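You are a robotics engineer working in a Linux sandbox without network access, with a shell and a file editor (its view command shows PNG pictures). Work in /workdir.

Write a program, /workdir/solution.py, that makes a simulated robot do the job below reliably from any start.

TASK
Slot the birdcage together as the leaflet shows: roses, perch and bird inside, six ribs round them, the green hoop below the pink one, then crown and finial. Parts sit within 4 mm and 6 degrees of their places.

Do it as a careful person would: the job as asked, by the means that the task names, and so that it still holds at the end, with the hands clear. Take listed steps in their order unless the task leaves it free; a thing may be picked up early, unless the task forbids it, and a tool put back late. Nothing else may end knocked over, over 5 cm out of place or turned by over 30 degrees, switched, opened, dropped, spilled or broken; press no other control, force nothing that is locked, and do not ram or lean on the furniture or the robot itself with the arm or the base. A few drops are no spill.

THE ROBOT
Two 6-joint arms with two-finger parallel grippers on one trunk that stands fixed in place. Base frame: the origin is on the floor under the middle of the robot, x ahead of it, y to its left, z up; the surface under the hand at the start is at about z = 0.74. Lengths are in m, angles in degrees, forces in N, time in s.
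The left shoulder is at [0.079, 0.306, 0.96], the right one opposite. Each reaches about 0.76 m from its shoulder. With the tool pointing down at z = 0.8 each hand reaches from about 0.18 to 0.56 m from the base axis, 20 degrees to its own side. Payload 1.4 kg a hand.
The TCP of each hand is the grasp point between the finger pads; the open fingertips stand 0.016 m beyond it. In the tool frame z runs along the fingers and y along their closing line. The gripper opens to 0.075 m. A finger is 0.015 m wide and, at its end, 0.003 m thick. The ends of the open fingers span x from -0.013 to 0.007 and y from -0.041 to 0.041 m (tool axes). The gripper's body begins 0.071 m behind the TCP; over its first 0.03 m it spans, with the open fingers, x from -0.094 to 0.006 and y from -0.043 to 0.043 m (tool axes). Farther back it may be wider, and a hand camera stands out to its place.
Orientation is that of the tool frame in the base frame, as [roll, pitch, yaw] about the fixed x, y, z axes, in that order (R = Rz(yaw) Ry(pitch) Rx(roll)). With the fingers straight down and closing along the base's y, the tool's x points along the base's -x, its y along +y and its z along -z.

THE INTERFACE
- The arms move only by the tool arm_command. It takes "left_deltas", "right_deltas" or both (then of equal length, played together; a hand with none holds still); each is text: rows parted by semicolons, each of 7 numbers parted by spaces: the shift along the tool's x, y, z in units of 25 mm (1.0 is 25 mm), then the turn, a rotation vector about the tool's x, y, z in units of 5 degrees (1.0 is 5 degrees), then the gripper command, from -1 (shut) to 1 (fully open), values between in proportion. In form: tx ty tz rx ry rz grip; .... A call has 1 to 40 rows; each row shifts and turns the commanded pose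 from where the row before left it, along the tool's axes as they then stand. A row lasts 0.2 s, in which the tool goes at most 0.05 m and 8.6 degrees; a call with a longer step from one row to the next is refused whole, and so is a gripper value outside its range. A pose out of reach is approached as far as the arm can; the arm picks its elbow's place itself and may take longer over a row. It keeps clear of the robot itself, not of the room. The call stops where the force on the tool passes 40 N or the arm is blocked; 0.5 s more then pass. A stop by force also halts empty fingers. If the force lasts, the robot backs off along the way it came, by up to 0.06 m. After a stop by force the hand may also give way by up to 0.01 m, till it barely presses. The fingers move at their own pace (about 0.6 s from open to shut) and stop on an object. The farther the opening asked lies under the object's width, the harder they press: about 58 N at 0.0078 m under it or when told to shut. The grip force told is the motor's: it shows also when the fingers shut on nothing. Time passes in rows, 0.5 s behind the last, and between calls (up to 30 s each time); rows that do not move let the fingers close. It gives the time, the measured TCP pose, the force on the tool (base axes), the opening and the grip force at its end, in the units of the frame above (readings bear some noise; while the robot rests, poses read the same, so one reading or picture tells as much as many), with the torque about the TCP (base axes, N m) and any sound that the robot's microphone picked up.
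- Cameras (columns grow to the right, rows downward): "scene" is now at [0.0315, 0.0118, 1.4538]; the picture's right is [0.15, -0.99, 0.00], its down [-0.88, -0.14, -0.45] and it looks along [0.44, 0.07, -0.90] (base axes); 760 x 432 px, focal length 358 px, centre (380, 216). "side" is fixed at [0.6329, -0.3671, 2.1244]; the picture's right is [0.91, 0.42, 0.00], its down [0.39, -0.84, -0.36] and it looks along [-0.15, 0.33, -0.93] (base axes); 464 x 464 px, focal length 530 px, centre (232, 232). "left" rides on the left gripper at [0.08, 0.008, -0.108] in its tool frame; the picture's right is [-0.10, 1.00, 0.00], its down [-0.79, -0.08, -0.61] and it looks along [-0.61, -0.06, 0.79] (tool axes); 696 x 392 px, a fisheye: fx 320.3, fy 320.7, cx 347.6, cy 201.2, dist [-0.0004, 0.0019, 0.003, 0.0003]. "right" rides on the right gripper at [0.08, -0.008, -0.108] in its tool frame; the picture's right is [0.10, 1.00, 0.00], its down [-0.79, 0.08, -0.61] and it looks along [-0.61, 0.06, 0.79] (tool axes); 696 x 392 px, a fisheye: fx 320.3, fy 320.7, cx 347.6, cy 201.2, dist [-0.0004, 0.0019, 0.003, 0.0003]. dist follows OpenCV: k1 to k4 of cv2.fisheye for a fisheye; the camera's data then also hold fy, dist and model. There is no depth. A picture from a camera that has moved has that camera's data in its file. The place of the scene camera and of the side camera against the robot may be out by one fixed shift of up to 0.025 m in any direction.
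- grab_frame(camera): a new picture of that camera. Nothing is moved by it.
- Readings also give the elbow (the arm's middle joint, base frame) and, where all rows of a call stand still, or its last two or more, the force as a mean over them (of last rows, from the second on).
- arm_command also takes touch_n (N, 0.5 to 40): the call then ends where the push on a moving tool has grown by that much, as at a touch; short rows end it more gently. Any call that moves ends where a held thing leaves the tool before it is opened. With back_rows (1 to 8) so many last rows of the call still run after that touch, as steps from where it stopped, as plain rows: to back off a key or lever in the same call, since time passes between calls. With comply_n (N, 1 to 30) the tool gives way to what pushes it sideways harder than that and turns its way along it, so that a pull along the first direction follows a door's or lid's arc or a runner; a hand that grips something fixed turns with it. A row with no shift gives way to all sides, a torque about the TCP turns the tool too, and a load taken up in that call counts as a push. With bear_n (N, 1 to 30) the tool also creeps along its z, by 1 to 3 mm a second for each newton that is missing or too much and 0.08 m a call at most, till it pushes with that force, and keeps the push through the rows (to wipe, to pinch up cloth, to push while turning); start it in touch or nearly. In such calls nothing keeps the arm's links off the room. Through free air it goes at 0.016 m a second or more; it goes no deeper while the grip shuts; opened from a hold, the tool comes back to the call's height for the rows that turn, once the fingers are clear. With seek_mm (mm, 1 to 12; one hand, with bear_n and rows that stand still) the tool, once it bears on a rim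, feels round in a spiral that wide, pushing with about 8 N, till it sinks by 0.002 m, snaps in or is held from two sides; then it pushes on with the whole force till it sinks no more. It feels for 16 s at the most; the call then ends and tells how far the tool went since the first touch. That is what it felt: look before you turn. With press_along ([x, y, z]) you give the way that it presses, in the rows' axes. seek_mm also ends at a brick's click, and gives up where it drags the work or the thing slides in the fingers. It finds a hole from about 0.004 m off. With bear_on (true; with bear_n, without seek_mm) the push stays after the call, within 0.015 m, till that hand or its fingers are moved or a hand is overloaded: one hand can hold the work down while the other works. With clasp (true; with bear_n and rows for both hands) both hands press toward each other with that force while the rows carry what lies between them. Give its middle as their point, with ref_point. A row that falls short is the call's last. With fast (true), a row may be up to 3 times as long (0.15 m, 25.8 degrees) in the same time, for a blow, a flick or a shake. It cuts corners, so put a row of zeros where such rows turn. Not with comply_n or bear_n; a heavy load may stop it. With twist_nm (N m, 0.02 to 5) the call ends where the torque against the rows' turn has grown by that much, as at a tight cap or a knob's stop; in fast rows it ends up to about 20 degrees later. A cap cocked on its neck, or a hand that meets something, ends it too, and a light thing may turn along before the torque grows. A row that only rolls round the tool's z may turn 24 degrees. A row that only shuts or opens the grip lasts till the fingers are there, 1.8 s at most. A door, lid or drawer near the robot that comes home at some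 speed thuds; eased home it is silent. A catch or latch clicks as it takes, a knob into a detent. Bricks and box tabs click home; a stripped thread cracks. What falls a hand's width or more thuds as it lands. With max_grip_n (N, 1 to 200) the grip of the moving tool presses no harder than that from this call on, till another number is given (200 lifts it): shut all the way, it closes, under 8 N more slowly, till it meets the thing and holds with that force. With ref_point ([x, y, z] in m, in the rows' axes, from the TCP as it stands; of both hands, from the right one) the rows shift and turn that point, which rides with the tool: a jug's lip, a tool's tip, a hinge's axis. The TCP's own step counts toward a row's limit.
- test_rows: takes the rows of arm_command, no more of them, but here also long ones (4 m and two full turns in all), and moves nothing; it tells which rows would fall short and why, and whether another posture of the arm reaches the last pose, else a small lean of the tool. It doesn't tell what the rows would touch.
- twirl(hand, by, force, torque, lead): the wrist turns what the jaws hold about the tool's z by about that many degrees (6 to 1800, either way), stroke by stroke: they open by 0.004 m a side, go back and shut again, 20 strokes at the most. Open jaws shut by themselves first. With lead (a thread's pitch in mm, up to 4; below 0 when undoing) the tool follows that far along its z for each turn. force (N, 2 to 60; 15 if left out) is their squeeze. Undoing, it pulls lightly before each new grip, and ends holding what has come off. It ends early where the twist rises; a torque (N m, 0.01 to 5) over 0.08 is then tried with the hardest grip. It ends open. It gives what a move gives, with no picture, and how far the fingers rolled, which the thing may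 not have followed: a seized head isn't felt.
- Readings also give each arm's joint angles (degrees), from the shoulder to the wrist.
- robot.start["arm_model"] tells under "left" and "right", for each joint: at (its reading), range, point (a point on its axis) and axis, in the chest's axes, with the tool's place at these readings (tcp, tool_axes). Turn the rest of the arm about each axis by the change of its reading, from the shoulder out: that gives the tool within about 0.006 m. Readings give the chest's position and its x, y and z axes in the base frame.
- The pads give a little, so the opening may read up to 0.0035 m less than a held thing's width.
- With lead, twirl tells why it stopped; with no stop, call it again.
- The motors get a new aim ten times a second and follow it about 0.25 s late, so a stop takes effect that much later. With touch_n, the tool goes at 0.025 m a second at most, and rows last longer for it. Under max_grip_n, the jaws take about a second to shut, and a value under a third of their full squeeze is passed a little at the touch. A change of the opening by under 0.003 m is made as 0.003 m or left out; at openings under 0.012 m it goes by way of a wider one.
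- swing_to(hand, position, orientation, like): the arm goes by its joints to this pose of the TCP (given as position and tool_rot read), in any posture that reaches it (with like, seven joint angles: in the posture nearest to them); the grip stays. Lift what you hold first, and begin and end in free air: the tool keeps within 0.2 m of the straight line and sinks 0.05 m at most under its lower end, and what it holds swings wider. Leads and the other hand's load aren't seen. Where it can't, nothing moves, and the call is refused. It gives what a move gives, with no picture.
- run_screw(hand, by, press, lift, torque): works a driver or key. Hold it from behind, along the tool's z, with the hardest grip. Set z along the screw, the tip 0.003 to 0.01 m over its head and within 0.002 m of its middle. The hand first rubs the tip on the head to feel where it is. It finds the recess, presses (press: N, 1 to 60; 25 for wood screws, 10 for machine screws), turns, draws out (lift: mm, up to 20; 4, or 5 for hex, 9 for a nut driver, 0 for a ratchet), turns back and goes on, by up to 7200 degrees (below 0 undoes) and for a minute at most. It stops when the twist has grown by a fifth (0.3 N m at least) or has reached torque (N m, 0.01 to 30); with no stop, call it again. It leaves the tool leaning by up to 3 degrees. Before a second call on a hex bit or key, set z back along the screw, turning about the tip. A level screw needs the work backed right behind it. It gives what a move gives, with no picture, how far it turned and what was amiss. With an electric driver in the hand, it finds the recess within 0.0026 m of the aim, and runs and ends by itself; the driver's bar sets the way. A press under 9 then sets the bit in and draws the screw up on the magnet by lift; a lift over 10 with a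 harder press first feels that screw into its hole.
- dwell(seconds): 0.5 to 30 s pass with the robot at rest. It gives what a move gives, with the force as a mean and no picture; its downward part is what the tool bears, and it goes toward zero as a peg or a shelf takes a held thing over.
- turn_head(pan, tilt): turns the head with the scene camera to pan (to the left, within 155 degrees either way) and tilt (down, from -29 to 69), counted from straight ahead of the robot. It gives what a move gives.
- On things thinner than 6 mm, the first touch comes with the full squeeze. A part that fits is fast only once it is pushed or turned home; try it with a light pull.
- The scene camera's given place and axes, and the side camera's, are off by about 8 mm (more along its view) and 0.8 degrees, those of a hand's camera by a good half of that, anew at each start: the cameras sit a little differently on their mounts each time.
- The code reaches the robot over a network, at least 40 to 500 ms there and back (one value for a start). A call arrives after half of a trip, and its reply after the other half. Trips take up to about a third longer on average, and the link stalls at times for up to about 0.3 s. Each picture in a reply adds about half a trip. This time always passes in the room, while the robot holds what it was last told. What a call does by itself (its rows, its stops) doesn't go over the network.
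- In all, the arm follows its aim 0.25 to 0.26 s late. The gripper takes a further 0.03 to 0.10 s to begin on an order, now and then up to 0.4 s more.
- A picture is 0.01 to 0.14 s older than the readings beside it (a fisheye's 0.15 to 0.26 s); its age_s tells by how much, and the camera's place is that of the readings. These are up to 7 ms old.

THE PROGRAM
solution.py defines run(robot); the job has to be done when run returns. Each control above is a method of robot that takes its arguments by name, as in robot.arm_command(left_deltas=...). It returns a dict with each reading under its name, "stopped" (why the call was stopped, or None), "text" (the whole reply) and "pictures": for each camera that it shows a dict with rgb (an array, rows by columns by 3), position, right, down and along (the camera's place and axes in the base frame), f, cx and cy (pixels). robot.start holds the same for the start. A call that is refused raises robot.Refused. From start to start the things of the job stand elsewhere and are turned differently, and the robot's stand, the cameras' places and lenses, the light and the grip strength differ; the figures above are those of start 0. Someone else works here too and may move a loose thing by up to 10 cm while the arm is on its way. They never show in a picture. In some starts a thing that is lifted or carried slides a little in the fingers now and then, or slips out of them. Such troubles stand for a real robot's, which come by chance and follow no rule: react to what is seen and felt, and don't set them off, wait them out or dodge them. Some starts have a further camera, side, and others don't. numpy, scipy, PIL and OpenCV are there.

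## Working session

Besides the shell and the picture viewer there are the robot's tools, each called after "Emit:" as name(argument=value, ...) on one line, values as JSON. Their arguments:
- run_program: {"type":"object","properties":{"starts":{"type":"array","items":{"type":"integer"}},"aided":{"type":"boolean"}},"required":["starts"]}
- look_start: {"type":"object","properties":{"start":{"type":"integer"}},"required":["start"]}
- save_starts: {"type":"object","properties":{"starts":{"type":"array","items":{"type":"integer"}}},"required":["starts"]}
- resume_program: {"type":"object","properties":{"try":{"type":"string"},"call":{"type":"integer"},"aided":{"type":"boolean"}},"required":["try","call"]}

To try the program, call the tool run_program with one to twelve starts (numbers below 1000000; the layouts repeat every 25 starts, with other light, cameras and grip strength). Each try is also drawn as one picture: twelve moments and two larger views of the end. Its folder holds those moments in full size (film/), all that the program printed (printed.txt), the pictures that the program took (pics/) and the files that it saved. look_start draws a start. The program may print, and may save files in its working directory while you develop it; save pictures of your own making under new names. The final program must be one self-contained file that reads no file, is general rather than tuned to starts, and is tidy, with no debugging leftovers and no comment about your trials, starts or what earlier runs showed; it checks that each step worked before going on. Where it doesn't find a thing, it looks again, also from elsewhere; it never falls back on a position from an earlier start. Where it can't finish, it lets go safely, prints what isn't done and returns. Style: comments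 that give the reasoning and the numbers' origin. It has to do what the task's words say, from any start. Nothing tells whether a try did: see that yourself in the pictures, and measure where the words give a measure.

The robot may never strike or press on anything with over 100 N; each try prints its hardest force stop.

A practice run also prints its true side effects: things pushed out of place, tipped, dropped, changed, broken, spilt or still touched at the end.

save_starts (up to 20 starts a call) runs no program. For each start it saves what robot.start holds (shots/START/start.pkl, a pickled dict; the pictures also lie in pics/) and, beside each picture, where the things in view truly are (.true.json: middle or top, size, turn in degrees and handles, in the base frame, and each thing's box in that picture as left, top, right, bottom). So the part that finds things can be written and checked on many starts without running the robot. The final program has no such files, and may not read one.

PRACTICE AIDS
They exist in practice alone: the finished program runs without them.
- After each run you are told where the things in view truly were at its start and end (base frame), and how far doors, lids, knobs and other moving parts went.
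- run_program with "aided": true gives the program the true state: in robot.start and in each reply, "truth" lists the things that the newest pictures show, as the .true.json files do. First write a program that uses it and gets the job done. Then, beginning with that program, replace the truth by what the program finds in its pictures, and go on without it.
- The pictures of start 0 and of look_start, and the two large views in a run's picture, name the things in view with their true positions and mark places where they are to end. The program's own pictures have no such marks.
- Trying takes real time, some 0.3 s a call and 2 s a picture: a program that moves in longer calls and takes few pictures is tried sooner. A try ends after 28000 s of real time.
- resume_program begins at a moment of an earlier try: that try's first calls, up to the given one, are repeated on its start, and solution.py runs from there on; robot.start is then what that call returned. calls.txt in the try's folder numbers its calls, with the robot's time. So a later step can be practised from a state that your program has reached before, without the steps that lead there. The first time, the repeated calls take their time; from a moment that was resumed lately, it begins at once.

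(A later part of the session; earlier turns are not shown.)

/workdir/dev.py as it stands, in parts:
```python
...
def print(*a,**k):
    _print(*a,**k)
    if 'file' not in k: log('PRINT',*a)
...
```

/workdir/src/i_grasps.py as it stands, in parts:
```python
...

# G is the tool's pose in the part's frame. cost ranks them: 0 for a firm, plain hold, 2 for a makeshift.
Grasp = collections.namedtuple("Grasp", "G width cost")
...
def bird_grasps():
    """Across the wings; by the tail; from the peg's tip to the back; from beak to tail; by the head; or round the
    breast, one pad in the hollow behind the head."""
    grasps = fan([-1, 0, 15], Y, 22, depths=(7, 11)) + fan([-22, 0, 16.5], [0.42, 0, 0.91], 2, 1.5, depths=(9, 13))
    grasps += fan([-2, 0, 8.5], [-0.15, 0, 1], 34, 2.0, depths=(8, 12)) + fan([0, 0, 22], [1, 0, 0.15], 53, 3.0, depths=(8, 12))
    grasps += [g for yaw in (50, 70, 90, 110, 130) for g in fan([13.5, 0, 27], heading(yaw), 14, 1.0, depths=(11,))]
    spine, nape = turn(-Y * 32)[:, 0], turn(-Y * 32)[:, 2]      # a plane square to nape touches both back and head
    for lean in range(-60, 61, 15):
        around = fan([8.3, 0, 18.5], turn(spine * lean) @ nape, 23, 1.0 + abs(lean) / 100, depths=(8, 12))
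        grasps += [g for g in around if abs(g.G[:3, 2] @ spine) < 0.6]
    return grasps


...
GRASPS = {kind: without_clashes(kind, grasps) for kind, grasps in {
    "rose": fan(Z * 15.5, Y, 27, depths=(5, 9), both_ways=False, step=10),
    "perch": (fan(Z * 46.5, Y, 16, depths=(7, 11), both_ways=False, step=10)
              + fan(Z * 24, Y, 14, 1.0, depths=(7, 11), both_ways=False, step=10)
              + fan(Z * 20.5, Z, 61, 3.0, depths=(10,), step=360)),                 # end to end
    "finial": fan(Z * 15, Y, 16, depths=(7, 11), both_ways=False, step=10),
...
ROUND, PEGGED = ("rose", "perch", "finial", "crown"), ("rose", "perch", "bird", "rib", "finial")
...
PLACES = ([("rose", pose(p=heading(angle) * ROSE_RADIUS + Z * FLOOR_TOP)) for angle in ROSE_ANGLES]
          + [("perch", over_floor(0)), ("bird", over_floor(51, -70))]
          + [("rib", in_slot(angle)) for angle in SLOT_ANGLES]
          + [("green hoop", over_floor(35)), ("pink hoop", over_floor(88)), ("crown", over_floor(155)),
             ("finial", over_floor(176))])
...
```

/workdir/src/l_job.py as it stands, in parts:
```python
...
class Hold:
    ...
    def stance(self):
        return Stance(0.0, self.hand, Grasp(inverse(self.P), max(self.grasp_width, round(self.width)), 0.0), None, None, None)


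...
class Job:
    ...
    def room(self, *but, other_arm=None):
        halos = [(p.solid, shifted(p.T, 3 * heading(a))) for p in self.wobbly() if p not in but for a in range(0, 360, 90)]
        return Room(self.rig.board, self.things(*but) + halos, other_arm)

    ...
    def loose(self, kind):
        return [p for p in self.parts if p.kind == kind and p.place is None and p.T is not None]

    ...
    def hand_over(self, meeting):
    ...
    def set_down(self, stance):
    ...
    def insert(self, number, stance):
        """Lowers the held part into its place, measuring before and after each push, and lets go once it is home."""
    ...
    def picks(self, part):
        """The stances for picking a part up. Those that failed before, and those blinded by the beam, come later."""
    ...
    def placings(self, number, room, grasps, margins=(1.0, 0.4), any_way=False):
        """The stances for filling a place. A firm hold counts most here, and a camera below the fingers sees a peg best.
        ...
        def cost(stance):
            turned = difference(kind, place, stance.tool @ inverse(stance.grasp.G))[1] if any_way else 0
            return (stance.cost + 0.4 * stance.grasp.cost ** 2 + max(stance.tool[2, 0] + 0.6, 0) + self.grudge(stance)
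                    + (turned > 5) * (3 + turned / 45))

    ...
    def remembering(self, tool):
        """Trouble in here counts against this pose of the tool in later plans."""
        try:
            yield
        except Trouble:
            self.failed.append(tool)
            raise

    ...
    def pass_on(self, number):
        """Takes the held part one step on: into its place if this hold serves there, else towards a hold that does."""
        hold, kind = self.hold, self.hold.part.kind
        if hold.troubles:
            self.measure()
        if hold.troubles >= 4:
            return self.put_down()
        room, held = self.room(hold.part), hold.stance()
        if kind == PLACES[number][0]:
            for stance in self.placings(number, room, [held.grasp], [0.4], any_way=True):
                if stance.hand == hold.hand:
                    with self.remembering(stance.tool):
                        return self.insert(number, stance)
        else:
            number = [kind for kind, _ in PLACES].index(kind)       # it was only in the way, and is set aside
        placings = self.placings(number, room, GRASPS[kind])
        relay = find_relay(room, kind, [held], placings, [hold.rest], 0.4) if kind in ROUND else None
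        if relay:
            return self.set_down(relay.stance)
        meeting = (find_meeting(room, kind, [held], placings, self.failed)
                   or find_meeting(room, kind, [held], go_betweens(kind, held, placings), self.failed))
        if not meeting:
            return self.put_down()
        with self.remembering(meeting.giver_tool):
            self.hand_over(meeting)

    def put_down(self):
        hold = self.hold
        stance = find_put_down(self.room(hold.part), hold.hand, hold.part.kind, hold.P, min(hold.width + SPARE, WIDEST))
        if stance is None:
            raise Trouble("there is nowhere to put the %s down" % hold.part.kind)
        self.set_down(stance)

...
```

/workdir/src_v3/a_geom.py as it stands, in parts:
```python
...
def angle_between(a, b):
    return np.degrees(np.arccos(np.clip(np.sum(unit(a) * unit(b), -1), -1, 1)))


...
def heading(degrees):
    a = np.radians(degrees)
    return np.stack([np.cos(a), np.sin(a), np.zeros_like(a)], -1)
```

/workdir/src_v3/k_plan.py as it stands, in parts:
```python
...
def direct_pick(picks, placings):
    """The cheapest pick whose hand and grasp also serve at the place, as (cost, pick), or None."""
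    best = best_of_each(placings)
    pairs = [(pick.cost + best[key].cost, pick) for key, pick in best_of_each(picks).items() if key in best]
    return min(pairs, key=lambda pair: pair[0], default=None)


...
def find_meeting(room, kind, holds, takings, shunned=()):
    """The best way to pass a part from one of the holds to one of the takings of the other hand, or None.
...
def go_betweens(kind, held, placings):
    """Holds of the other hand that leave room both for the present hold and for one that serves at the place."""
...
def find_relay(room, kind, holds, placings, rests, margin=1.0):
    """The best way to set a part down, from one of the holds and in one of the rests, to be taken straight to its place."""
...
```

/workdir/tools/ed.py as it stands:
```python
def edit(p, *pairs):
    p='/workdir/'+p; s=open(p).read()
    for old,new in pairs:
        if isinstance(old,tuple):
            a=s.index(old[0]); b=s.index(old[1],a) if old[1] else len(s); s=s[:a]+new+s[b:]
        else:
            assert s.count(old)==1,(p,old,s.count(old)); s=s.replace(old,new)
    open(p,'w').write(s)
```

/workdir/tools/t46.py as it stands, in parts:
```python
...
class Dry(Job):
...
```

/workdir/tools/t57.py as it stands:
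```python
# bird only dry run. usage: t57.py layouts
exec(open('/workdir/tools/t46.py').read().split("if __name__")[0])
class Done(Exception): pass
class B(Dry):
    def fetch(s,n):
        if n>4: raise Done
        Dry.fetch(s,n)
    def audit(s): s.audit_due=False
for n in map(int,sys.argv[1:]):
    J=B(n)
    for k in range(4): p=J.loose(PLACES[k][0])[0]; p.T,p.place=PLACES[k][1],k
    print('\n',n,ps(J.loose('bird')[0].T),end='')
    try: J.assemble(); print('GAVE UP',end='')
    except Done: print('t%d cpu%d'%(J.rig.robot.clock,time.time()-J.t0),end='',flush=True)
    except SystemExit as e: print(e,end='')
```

```bash
cd /workdir && cat > tools/t58.py <<'EOF'
# bird: meetings that end in the wings grasp, by pick grasp
exec(open('/workdir/tools/t46.py').read().split("if __name__")[0])
for n in map(int,sys.argv[1:]):
    J=Dry(n)
    for k in range(4): p=J.loose(PLACES[k][0])[0]; p.T,p.place=PLACES[k][1],k
    b=J.loose('bird')[0]; room=J.room(b); picks=J.picks(b); pl=J.placings(4,room,GRASPS['bird']); wings=[s for s in pl if s.grasp.width==22]
    print(n,'tilt %d'%angle_between(b.T[:3,2],Z),end=' | ')
    for w in (22,53,2,23,34,14):
        pk=[s for s in picks if s.grasp.width==w]
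        if not pk: continue
        m=find_meeting(room,'bird',pk,wings); d=direct_pick(pk,pl)
        print('w%d pick %.1f'%(w,pk[0].cost),'meet %.1f'%m.cost if m else 'meet -','direct %.1f'%d[0] if d else '',end=' | ')
    print(flush=True)
EOF
export OMP_NUM_THREADS=1 OPENBLAS_NUM_THREADS=1; (python tools/t58.py $(seq 0 12) > /tmp/a.txt 2>&1 & python tools/t58.py $(seq 13 24) > /tmp/b.txt 2>&1; wait); cat /tmp/a.txt /tmp/b.txt | cut -c1-220; for r in runs/01[1-6]_*; do echo $r; awk '/FILL 4/{f=1} /FILL 5/{f=0} f' $r/log.txt | grep -E "  pick bird|hand_over|  insert|PRINT|=verify|set_down" | sed -E 's/at \[.*yaw -?[0-9.]+( axis -?[0-9]+)?//; s/giver.*taker//; s/open.*//; s/^ *[0-9]+ +//' | tr '\n' ';' | cut -c1-420; echo; done 2>/dev/null | grep -B1 bird | cut -c1-420
```

```text
0 tilt 104 | w53 pick 3.7 meet 9.9  | w23 pick 2.4 meet -  | w34 pick 3.5 meet -  | 
1 tilt 104 | w53 pick 8.4 meet 15.0  | w2 pick 3.4 meet -  | w23 pick 2.4 meet -  | w34 pick 3.5 meet -  | 
2 tilt 104 | w53 pick 7.4 meet 15.3  | w2 pick 2.8 meet -  | w34 pick 7.2 meet -  | 
3 tilt 115 | w53 pick 8.0 meet -  | w2 pick 2.8 meet -  | w23 pick 2.9 meet -  | w34 pick 5.5 meet -  | 
4 tilt 0 | w22 pick 1.6 meet - direct 4.9 | w53 pick 3.0 meet - direct 9.8 | w23 pick 2.9 meet - direct 8.2 | w14 pick 1.8 meet - direct 4.7 | 
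5 tilt 115 | w53 pick 4.2 meet 10.8  | w2 pick 3.2 meet -  | 
6 tilt 84 | w53 pick 8.1 meet -  | w2 pick 2.8 meet -  | w23 pick 3.3 meet -  | 
7 tilt 104 | w53 pick 3.5 meet 11.1  | w2 pick 2.8 meet -  | w23 pick 2.6 meet -  | w34 pick 3.5 meet -  | 
8 tilt 134 | w23 pick 3.0 meet -  | 
9 tilt 115 | w53 pick 3.8 meet 9.7  | w2 pick 3.3 meet 11.9  | w23 pick 3.0 meet -  | w34 pick 6.4 meet -  | 
10 tilt 104 | w53 pick 3.6 meet 11.0  | w2 pick 2.8 meet -  | w23 pick 4.5 meet -  | w34 pick 3.9 meet -  | 
11 tilt 76 | w53 pick 4.6 meet 11.4  | w23 pick 6.2 meet -  | 
12 tilt 104 | w53 pick 3.5 meet 11.3  | w2 pick 2.8 meet -  | w23 pick 2.4 meet -  | w34 pick 3.5 meet -  | 
13 tilt 104 | w53 pick 3.5 meet 9.9  | w2 pick 2.8 meet -  | w23 pick 2.6 meet -  | w34 pick 3.5 meet -  | 
14 tilt 88 | w34 pick 5.4 meet -  | 
15 tilt 90 | w53 pick 4.5 meet - direct 14.2 | w23 pick 3.3 meet - direct 8.7 | w34 pick 2.8 meet -  | 
16 tilt 104 | w23 pick 2.7 meet -  | 
17 tilt 104 | w53 pick 7.4 meet 14.1  | 
18 tilt 104 | w53 pick 3.5 meet 10.2  | w2 pick 3.4 meet -  | w23 pick 2.4 meet -  | w34 pick 3.5 meet -  | 
19 tilt 104 | w53 pick 3.5 meet 10.1  | w2 pick 3.5 meet -  | w23 pick 2.4 meet -  | w34 pick 3.5 meet -  | 
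20 tilt 0 | w22 pick 1.6 meet - direct 3.6 | w53 pick 3.0 meet - direct 11.5 | w2 pick 5.8 meet 11.7  | w23 pick 2.8 meet - direct 9.2 | w14 pick 1.8 meet - direct 4.7 | 
21 tilt 75 | w23 pick 3.1 meet -  | 
22 tilt 76 | w53 pick 3.3 meet -  | w23 pick 7.5 meet -  | 
23 tilt 76 | w23 pick 5.8 meet -  | 
24 tilt 102 | w53 pick 4.7 meet 13.6  | w2 pick 3.1 meet -  | w23 pick 3.0 meet -  | w34 pick 3.3 meet -  | 
runs/011_start4
pick bird : l w14 @[10, -1, 29] 47/-49/r-7 ;insert l w14 @[10, -1, 29] 48/-47/r-7 ;=verify bird off [0.9 1.7];
--
runs/011_start6
pick bird : l w3 @[-24, 5, 18] 7/-172/r1 ;pick bird : r w3 @[-23, 6, 17] 5/158/r1 ;PRINT Trying again, as neither hand can get at the bird;PRINT Trying again, as neither hand can get at the bird;PRINT Trying again, as neither hand can get at the bird;PRINT Trying again, as neither hand can get at the bird;PRINT Trying again, as neither hand can get at the bird;PRINT Trying again, as neither hand can get at the bird;P
--
runs/011_start8
pick bird : l w12 @[0, 5, -6] 15/-71/r-2 ;PRINT Trying again, as the fingers shut to 0 mm on the bird;pick bird : l w12 @[0, 5, -6] 16/-97/r-3 ;PRINT Trying again, as the bird is no longer where it was;PRINT Trying again, as no bird is to be found;PRINT Trying again, as no bird is to be found;PRINT Trying again, as no bird is to be found;PRINT Trying again, as no bird is to be found;PRINT Trying again, as no bird is 
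--
runs/015_start36
pick bird : l w53 @[0, 5, 23] 16/160/r2 ;hand_over  r w22 @[1, 0, 14] 74/7/r5 ;insert r w22 @[0, 0, 12] 16/96/r-3 ;=verify bird off [0.8 2.1];
--
runs/015_start39
pick bird : r w23 @[8, 5, 20] 8/27/r-1 ;insert r w23 @[9, 11, 23] 68/-15/r-5 ;PRINT Trying again, as the bird sits 1 mm and 150 degrees off its place;pick bird : r w22 @[-3, 0, 14] 16/78/r-3 ;insert r w22 @[-2, 0, 15] 16/-77/r-3 ;=verify bird off [0.9 0.8];
--
runs/015_start42
pick bird : l w53 @[1, 2, 17] 47/-12/r-7 ;hand_over  r w22 @[1, 0, 14] 65/96/r9 ;insert r w22 @[0, 0, 12] 29/113/r-5 ;=verify bird off [0.5 1.6];
--
runs/015_start48
pick bird : r w23 @[8, 5, 20] 13/131/r2 ;insert r w23 @[6, 9, 22] 66/83/r-4 ;PRINT Trying again, as the bird sits 1 mm and 119 degrees off its place;pick bird : r w22 @[0, 0, 13] 60/-8/r-9 ;insert r w22 @[2, 0, 10] 60/110/r-9 ;=verify bird off [0.4 0.8];
--
runs/016_start25
pick bird : r w53 @[0, 5, 23] 14/103/r-2 ;hand_over  l w22 @[-3, 0, 14] 79/-6/r5 ;insert l w22 @[-2, 0, 14] 30/-68/r-5 ;=verify bird off [3.8 2.7];
--
runs/016_start28
pick bird : l w2 @[-20, 6, 16] 22/-36/r1 ;insert l w2 @[-19, 7, 15] 96/4/r-3 ;pick bird : r w14 @[10, 1, 28] 60/91/r-9 ;insert r w14 @[9, 1, 28] 59/-44/r-9 ;pick bird : l w14 @[10, -1, 28] 61/-4/r-9 ;PRINT Trying again, as the bird could not be lifted;pick bird : r w53 @[1, -3, 18] 30/21/r-5 ;hand_over  l w22 @[-4, 0, 17] 51/-99/r6 ;insert l w22 @[-4, 0, 17] 45/-71/r-7 ;=verify bird off [0.2 1.2];
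--
runs/016_start30
pick bird : r w2 @[-20, 6, 16] 20/164/r1 ;PRINT Trying again, as the fingers shut to 1 mm on the bird;pick bird : r w53 @[0, 4, 19] 5/48/r0 ;pick bird : r w2 @[-24, 5, 18] 10/31/r1 ;PRINT Trying again, as the fingers shut to 1 mm on the bird;pick bird : r w2 @[-25, 5, 18] 10/28/r-1 ;PRINT Trying again, as the fingers shut to 1 mm on the bird;pick bird : l w2 @[-20, 6, 16] 36/-82/r-6 ;PRINT Trying again, as the finger
--
runs/016_start44
pick bird : r w2 @[-20, 6, 16] 20/-144/r-2 ;PRINT Trying again, as the fingers shut to 1 mm on the bird;pick bird : r w53 @[0, 4, 19] 13/-55/r-2 ;hand_over  l w22 @[-3, 0, 14] 54/-98/r7 ;insert l w22 @[-3, 0, 13] 29/-71/r-5 ;=verify bird off [0.7 0.5];
```

```bash
cd /workdir && cat > /tmp/e5.py <<'EOF'
exec(open('/workdir/tools/ed.py').read())
edit('src/l_job.py',
(('''        room, held = self.room(hold.part), hold.stance()
''','    def put_down'),'''        room, held, ready, relay, meeting = self.room(hold.part), hold.stance(), [], None, None
        if kind == PLACES[number][0]:
            ready = [s for s in self.placings(number, room, [held.grasp], [0.4], any_way=True) if s.hand == hold.hand]
        else:
            number = [kind for kind, _ in PLACES].index(kind)       # it was only in the way, and is set aside
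        if not ready or ready[0].cost > 8:
            placings = self.placings(number, room, GRASPS[kind])
            relay = find_relay(room, kind, [held], placings, [hold.rest], 0.4) if kind in ROUND else None
            meeting = None if relay else find_meeting(room, kind, [held], placings, self.failed)
            if not (ready or relay or meeting):
                meeting = find_meeting(room, kind, [held], go_betweens(kind, held, placings), self.failed)
        if relay:
            self.set_down(relay.stance)
        elif meeting and not (ready and ready[0].cost < meeting.cost):
            with self.remembering(meeting.giver_tool):
                self.hand_over(meeting)
        elif ready:
            with self.remembering(ready[0].tool):
                self.insert(number, ready[0])
        else:
            self.put_down()

'''),
('(turned > 5) * (3 + turned / 45)','(turned > 5) * (6 + turned / 90)'))
edit('src/i_grasps.py',('2, 1.5, depths=(9, 13))','2, 3.0, depths=(9, 13))'),('53, 3.0, depths=(8, 12))','53, 2.2, depths=(8, 12))'),('34, 2.0, depths','34, 3.5, depths'),
('heading(yaw), 14, 1.0, depths','heading(yaw), 14, 3.5, depths'),('0 for a firm, plain hold, 2 for a makeshift','0 for a firm, plain hold, 3 for a makeshift'))
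EOF
python /tmp/e5.py; export OMP_NUM_THREADS=1 OPENBLAS_NUM_THREADS=1; (python tools/t57.py $(seq 0 12) > /tmp/a.txt 2>&1 & python tools/t57.py $(seq 13 24) > /tmp/b.txt 2>&1; wait); cat /tmp/a.txt /tmp/b.txt | sed 's/[0-9]* bird t[0-9]*\/[0-9]*s://; s/\[RRT[^]]*\] //g; s/ o[0-9]*//g' | tr '\n' ' ' | sed -E 's/ +([0-9]+) \[ ?-[^]]*\] tilt/\n\1 tilt/g' | cut -c1-230
```

```text
0 tilt 105.0 yaw -2.0  PICK b r w53 @[0,5,24] 30/84/r-5 c3.7 -> meet 5.9 55/100/r0 l w22 @[-3,0,14] 64/9/r7 c1.6 -> in 30/-70/r-5 c1.6 t50 cpu8
1 tilt 105.0 yaw 52.0  PICK b r w23 @[7,5,18] 14/80/r-1 c3.4 -> meet 10.9 75/100/r-5 l w53 @[0,-2,21] 67/-96/r-9 c4.4 -> in 46/12/r-7 c1.0 t56 cpu6
2 tilt 105.0 yaw 96.0  PICK b r w2 @[-22,6,16] 15/-174/r1 c3.6 -> meet 10.1 55/100/r-7 l w23 @[6,-1,18] 66/-71/r1 c3.9 -> in 38/-17/r-5 c1.8 t53 cpu6
3 tilt 116.0 yaw -144.0  PICK b l w2 @[-22,6,16] 26/-54/r2 c3.7 -> meet 8.3 75/-100/r-5 r w23 @[7,-1,19] 41/98/r0 c4.2 -> in 25/37/r0 c2.1 t50 cpu6
4 tilt 0.0 yaw -70.0  PICK b l w22 @[-4,0,17] 45/-70/r-7 c1.8 -> in 45/-70/r-7 c2.6 t26 cpu3
5 tilt 116.0 yaw 56.0  PICK b l w53 @[1,2,17] 34/-47/r-6 c4.3 -> meet 6.2 75/-60/r0 r w22 @[1,0,14] 65/94/r9 c1.7 -> in 30/110/r-5 c1.7 t58 cpu6
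6 tilt 84.0 yaw 153.0  PICK b r w2 @[-23,6,17] 14/155/r2 c3.6 -> in 84/79/r-4 c9.3 PICK b r w22 @[0,0,14] 45/-25/r-7 c1.5 -> in 45/110/r-7 c1.6 t63 cpu8
7 tilt 105.0 yaw 156.0  PICK b r w53 @[1,3,18] 30/54/r-5 c3.7 -> meet 7.0 75/60/r-5 l w22 @[-4,0,18] 63/-94/r7 c2.2 -> in 30/-70/r-5 c1.7 t56 cpu7
8 tilt 135.0 yaw 177.0  PICK b r w23 @[8,2,14] 22/106/r2 c3.0 -> meet 9.5 75/80/r-5 l w53 @[0,-2,21] 67/-99/r8 c4.4 -> in 60/15/r-9 c1.0 t57 cpu6
9 tilt 116.0 yaw 34.0  PICK b l w53 @[0,4,19] 6/-105/r-1 c3.4 -> meet 5.9 75/-40/r-5 r w22 @[1,0,14] 53/102/r7 c1.9 -> in 15/110/r-3 c1.9 t55 cpu6
10 tilt 105.0 yaw -97.0  PICK b l w53 @[0,5,23] 15/-7/r-3 c3.5 -> meet 7.2 55/-120/r0 r w22 @[1,0,14] 59/-5/r6 c2.2 -> in 30/110/r-5 c2.2 t51 cpu6
11 tilt 76.0 yaw -68.0  PICK b l w53 @[0,5,23] 14/-158/r2 c4.2 -> meet 6.7 55/-120/r0 r w22 @[1,0,14] 59/-5/r6 c1.8 -> in 30/110/r-5 c1.8 t51 cpu6
12 tilt 105.0 yaw 43.0  PICK b r w53 @[0,4,19] 15/-63/r-3 c3.4 -> meet 7.5 75/40/r-5 l w22 @[-3,0,14] 55/-101/r7 c1.9 -> in 30/-70/r-5 c1.9 t57 cpu6
13 tilt 105.0 yaw 132.0  PICK b l w53 @[0,4,19] 15/26/r-3 c3.4 -> meet 6.2 75/-40/r-5 r w22 @[1,0,14] 53/102/r7 c2.2 -> in 15/110/r-3 c2.2 t54 cpu7
14 tilt 88.0 yaw -10.0  PICK b r w34 @[-3,5,8] 2/-100/r0 c6.2 -> meet 10.6 75/100/r-5 l w53 @[0,-2,21] 66/-103/r-8 c4.9 -> in 46/12/r-7 c1.5 t56 cpu5
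15 tilt 91.0 yaw 17.0  PICK b r w23 @[8,-5,20] 18/-68/r1 c3.8 -> in 73/18/r-5 c2.5 t29 cpu3
16 tilt 105.0 yaw -17.0  PICK b r w23 @[9,-5,17] 16/-174/r3 c2.7 -> meet 10.9 55/60/r-4 l w53 @[-1,-2,27] 32/-105/r5 c6.3 -> in 17/-9/r-3 c1.3 t47 cpu5
17 tilt 105.0 yaw 91.0  PICK b l w53 @[1,2,17] 45/-9/r-7 c7.0 -> meet 6.7 75/-60/r0 r w22 @[1,0,14] 65/94/r9 c2.3 -> in 30/110/r-5 c2.3 t58 cpu5
18 tilt 105.0 yaw 5.0  PICK b r w53 @[0,5,20] 2/-179/r0 c3.1 -> meet 6.6 75/20/r-5 l w22 @[-4,0,18] 47/-106/r6 c1.8 -> in 30/-70/r-5 c1.4 t59 cpu7
19 tilt 105.0 yaw 59.0  PICK b r w53 @[0,4,19] 15/-47/r-3 c3.4 -> meet 6.3 75/40/r-5 l w22 @[-4,0,18] 55/-101/r7 c2.1 -> in 30/-70/r-5 c1.6 t53 cpu6
20 tilt 0.0 yaw -70.0  PICK b l w22 @[-4,0,18] 30/-70/r-5 c1.8 -> in 30/-70/r-5 c1.4 t31 cpu3
21 tilt 75.0 yaw 3.0  PICK b r w23 @[9,5,20] 15/144/r3 c3.1 -> in 66/68/r-4 c9.9 PICK b r w22 @[0,0,13] 60/-10/r-9 c1.4 -> in 60/110/r-9 c1.6 t66 cpu8
22 tilt 76.0 yaw 146.0  PICK b r w53 @[0,5,23] 2/167/r0 c2.9 -> meet 9.2 75/60/r0 l w23 @[7,0,17] 69/-91/r8 c3.7 -> in 80/-16/r-7 c2.1 t59 cpu7
23 tilt 76.0 yaw -27.0  PICK b r w23 @[9,5,19] 14/178/r1 c5.8 -> in 82/97/r-5 c10.4 PICK b r w22 @[0,0,14] 45/20/r-7 c1.5 -> in 45/110/r-7 c1.5 t68 cpu7
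24 tilt 103.0 yaw -114.0  PICK b l w23 @[7,5,18] 14/-93/r-1 c3.1 -> meet 8.9 75/-80/r-5 r w53 @[0,-2,22] 52/84/r-8 c4.5 -> in 31/6/r-5 c1.1 t49 cpu5
```

```bash
cd /workdir && sed -i 's/(turned > 5) \* (6 + turned \/ 90)/(turned > 5) * (4.5 + turned \/ 90)/; s/ready\[0\].cost > 8:/ready[0].cost > 6.5:/' src/l_job.py && for r in runs/01[1-6]_*; do echo "$r: $(grep -h PRINT $r/log.txt | sed -E 's/.*PRINT (Trying again, as )?//; s/[0-9]+/N/g' | sort | uniq -c | sort -rn | head -6 | tr -s ' ' | tr '\n' ';' | cut -c1-400)"; done
```

```text
runs/011_start4:  1 the pink hoop doesn't go into its place; 1 the perch is no longer where it was; 1 The birdcage is together.;
runs/011_start6:  14 neither hand can get at the bird; 1 Not in place: bird, rib, rib, rib, rib, rib, rib, green hoop, pink hoop, crown, finial;
runs/011_start7:  16 the rose is no longer where it was; 1 Not in place: rose, perch, bird, rib, rib, rib, rib, rib, rib, green hoop, pink hoop, crown, finial;
runs/011_start8:  14 no bird is to be found; 1 the fingers shut to N mm on the bird; 1 the bird is no longer where it was; 1 Not in place: bird, rib, rib, rib, rib, rib, rib, green hoop, pink hoop, crown, finial;
runs/012_start13: 
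runs/012_start7: 
runs/013_start13:  1 the fingers shut to N mm on the bird;
runs/013_start7:  1 the fingers shut to N mm on the bird;
runs/014_start10: 
runs/014_start11: 
runs/014_start12: 
runs/014_start13: 
runs/014_start14: 
runs/014_start17: 
runs/014_start22: 
runs/014_start7: 
runs/015_start36:  16 no clear way for the left hand; 2 the rib doesn't go into its place; 2 the left hand was stopped on its way: stopped in row N (left hand): the arm was blocked (forearm on something outside); the commanded pose is now the measured one; 1 the rose doesn't go into its place; 1 the rib is not to be seen in its place; 1 the rib is no longer where it was;
runs/015_start39:  1 the bird sits N mm and N degrees off its place; 1 no clear way for the left hand; 1 The birdcage is together.;
runs/015_start42:  15 the finial doesn't go into its place; 2 neither hand can get at the finial; 1 the right hand was stopped on its way: stopped in row N (right hand): the held thing left the tool; the commanded pose is now the measured one; 1 the rib doesn't go into its place; 1 the finial is not to be seen in its place; 1 Not in place: finial;
runs/015_start48:  19 no clear way for the left hand; 1 the bird sits N mm and N degrees off its place; 1 Not in place: rib, rib, rib, rib, rib, green hoop, pink hoop, crown, finial;
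runs/016_start25:  6 The rib is out of its place again.; 1 the right hand met something on its way in to the crown; 1 the rib is no longer where it was; 1 the left hand was stopped on its way: stopped in row N (left hand): the held thing left the tool; the commanded pose is now the measured one; 1 the left hand was stopped; 1 the fingers shut to N mm on the pink hoop;
runs/016_start28:  10 the rose is no longer where it was; 4 the rib doesn't go into its place; 3 The rose is out of its place again.; 3 The rib is out of its place again.; 1 the rib has turned too far in the fingers; 1 the bird could not be lifted;
runs/016_start30:  10 the fingers shut to N mm on the bird; 1 the right hand was stopped on its way: stopped in row N (right hand): the held thing left the tool; the commanded pose is now the measured one; 1 Not in place: bird, rib, rib, rib, rib, rib, rib, green hoop, pink hoop, crown, finial;
runs/016_start44:  1 the fingers shut to N mm on the bird; 1 The birdcage is together.;
```

```bash
cd /workdir; ls; wc -l src/*.py dev.py exp.py; cat exp.py
```

```text
__pycache__
build.py
dev.py
exp.py
exp_full.py
layouts
pics
plan2.py
runs
shots
solution.py
src
src_v1
src_v2
src_v3
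start0
tools
v
xl.py
xp.py
   100 src/a_geom.py
    70 src/b_view.py
    83 src/c_board.py
   127 src/d_arm.py
   173 src/e_shapes.py
   258 src/f_fit.py
   188 src/g_room.py
   172 src/h_rig.py
   188 src/i_grasps.py
   175 src/j_find.py
   209 src/k_plan.py
   686 src/l_job.py
   100 dev.py
     6 exp.py
  2535 total
PATIENCE=1900
_run=run
def run(robot):
    if robot.start['clock']>0:
        J=restore(open('/workdir/resume.txt').read().strip(),robot); J.assemble(); J.finish()
    else: _run(robot)
```

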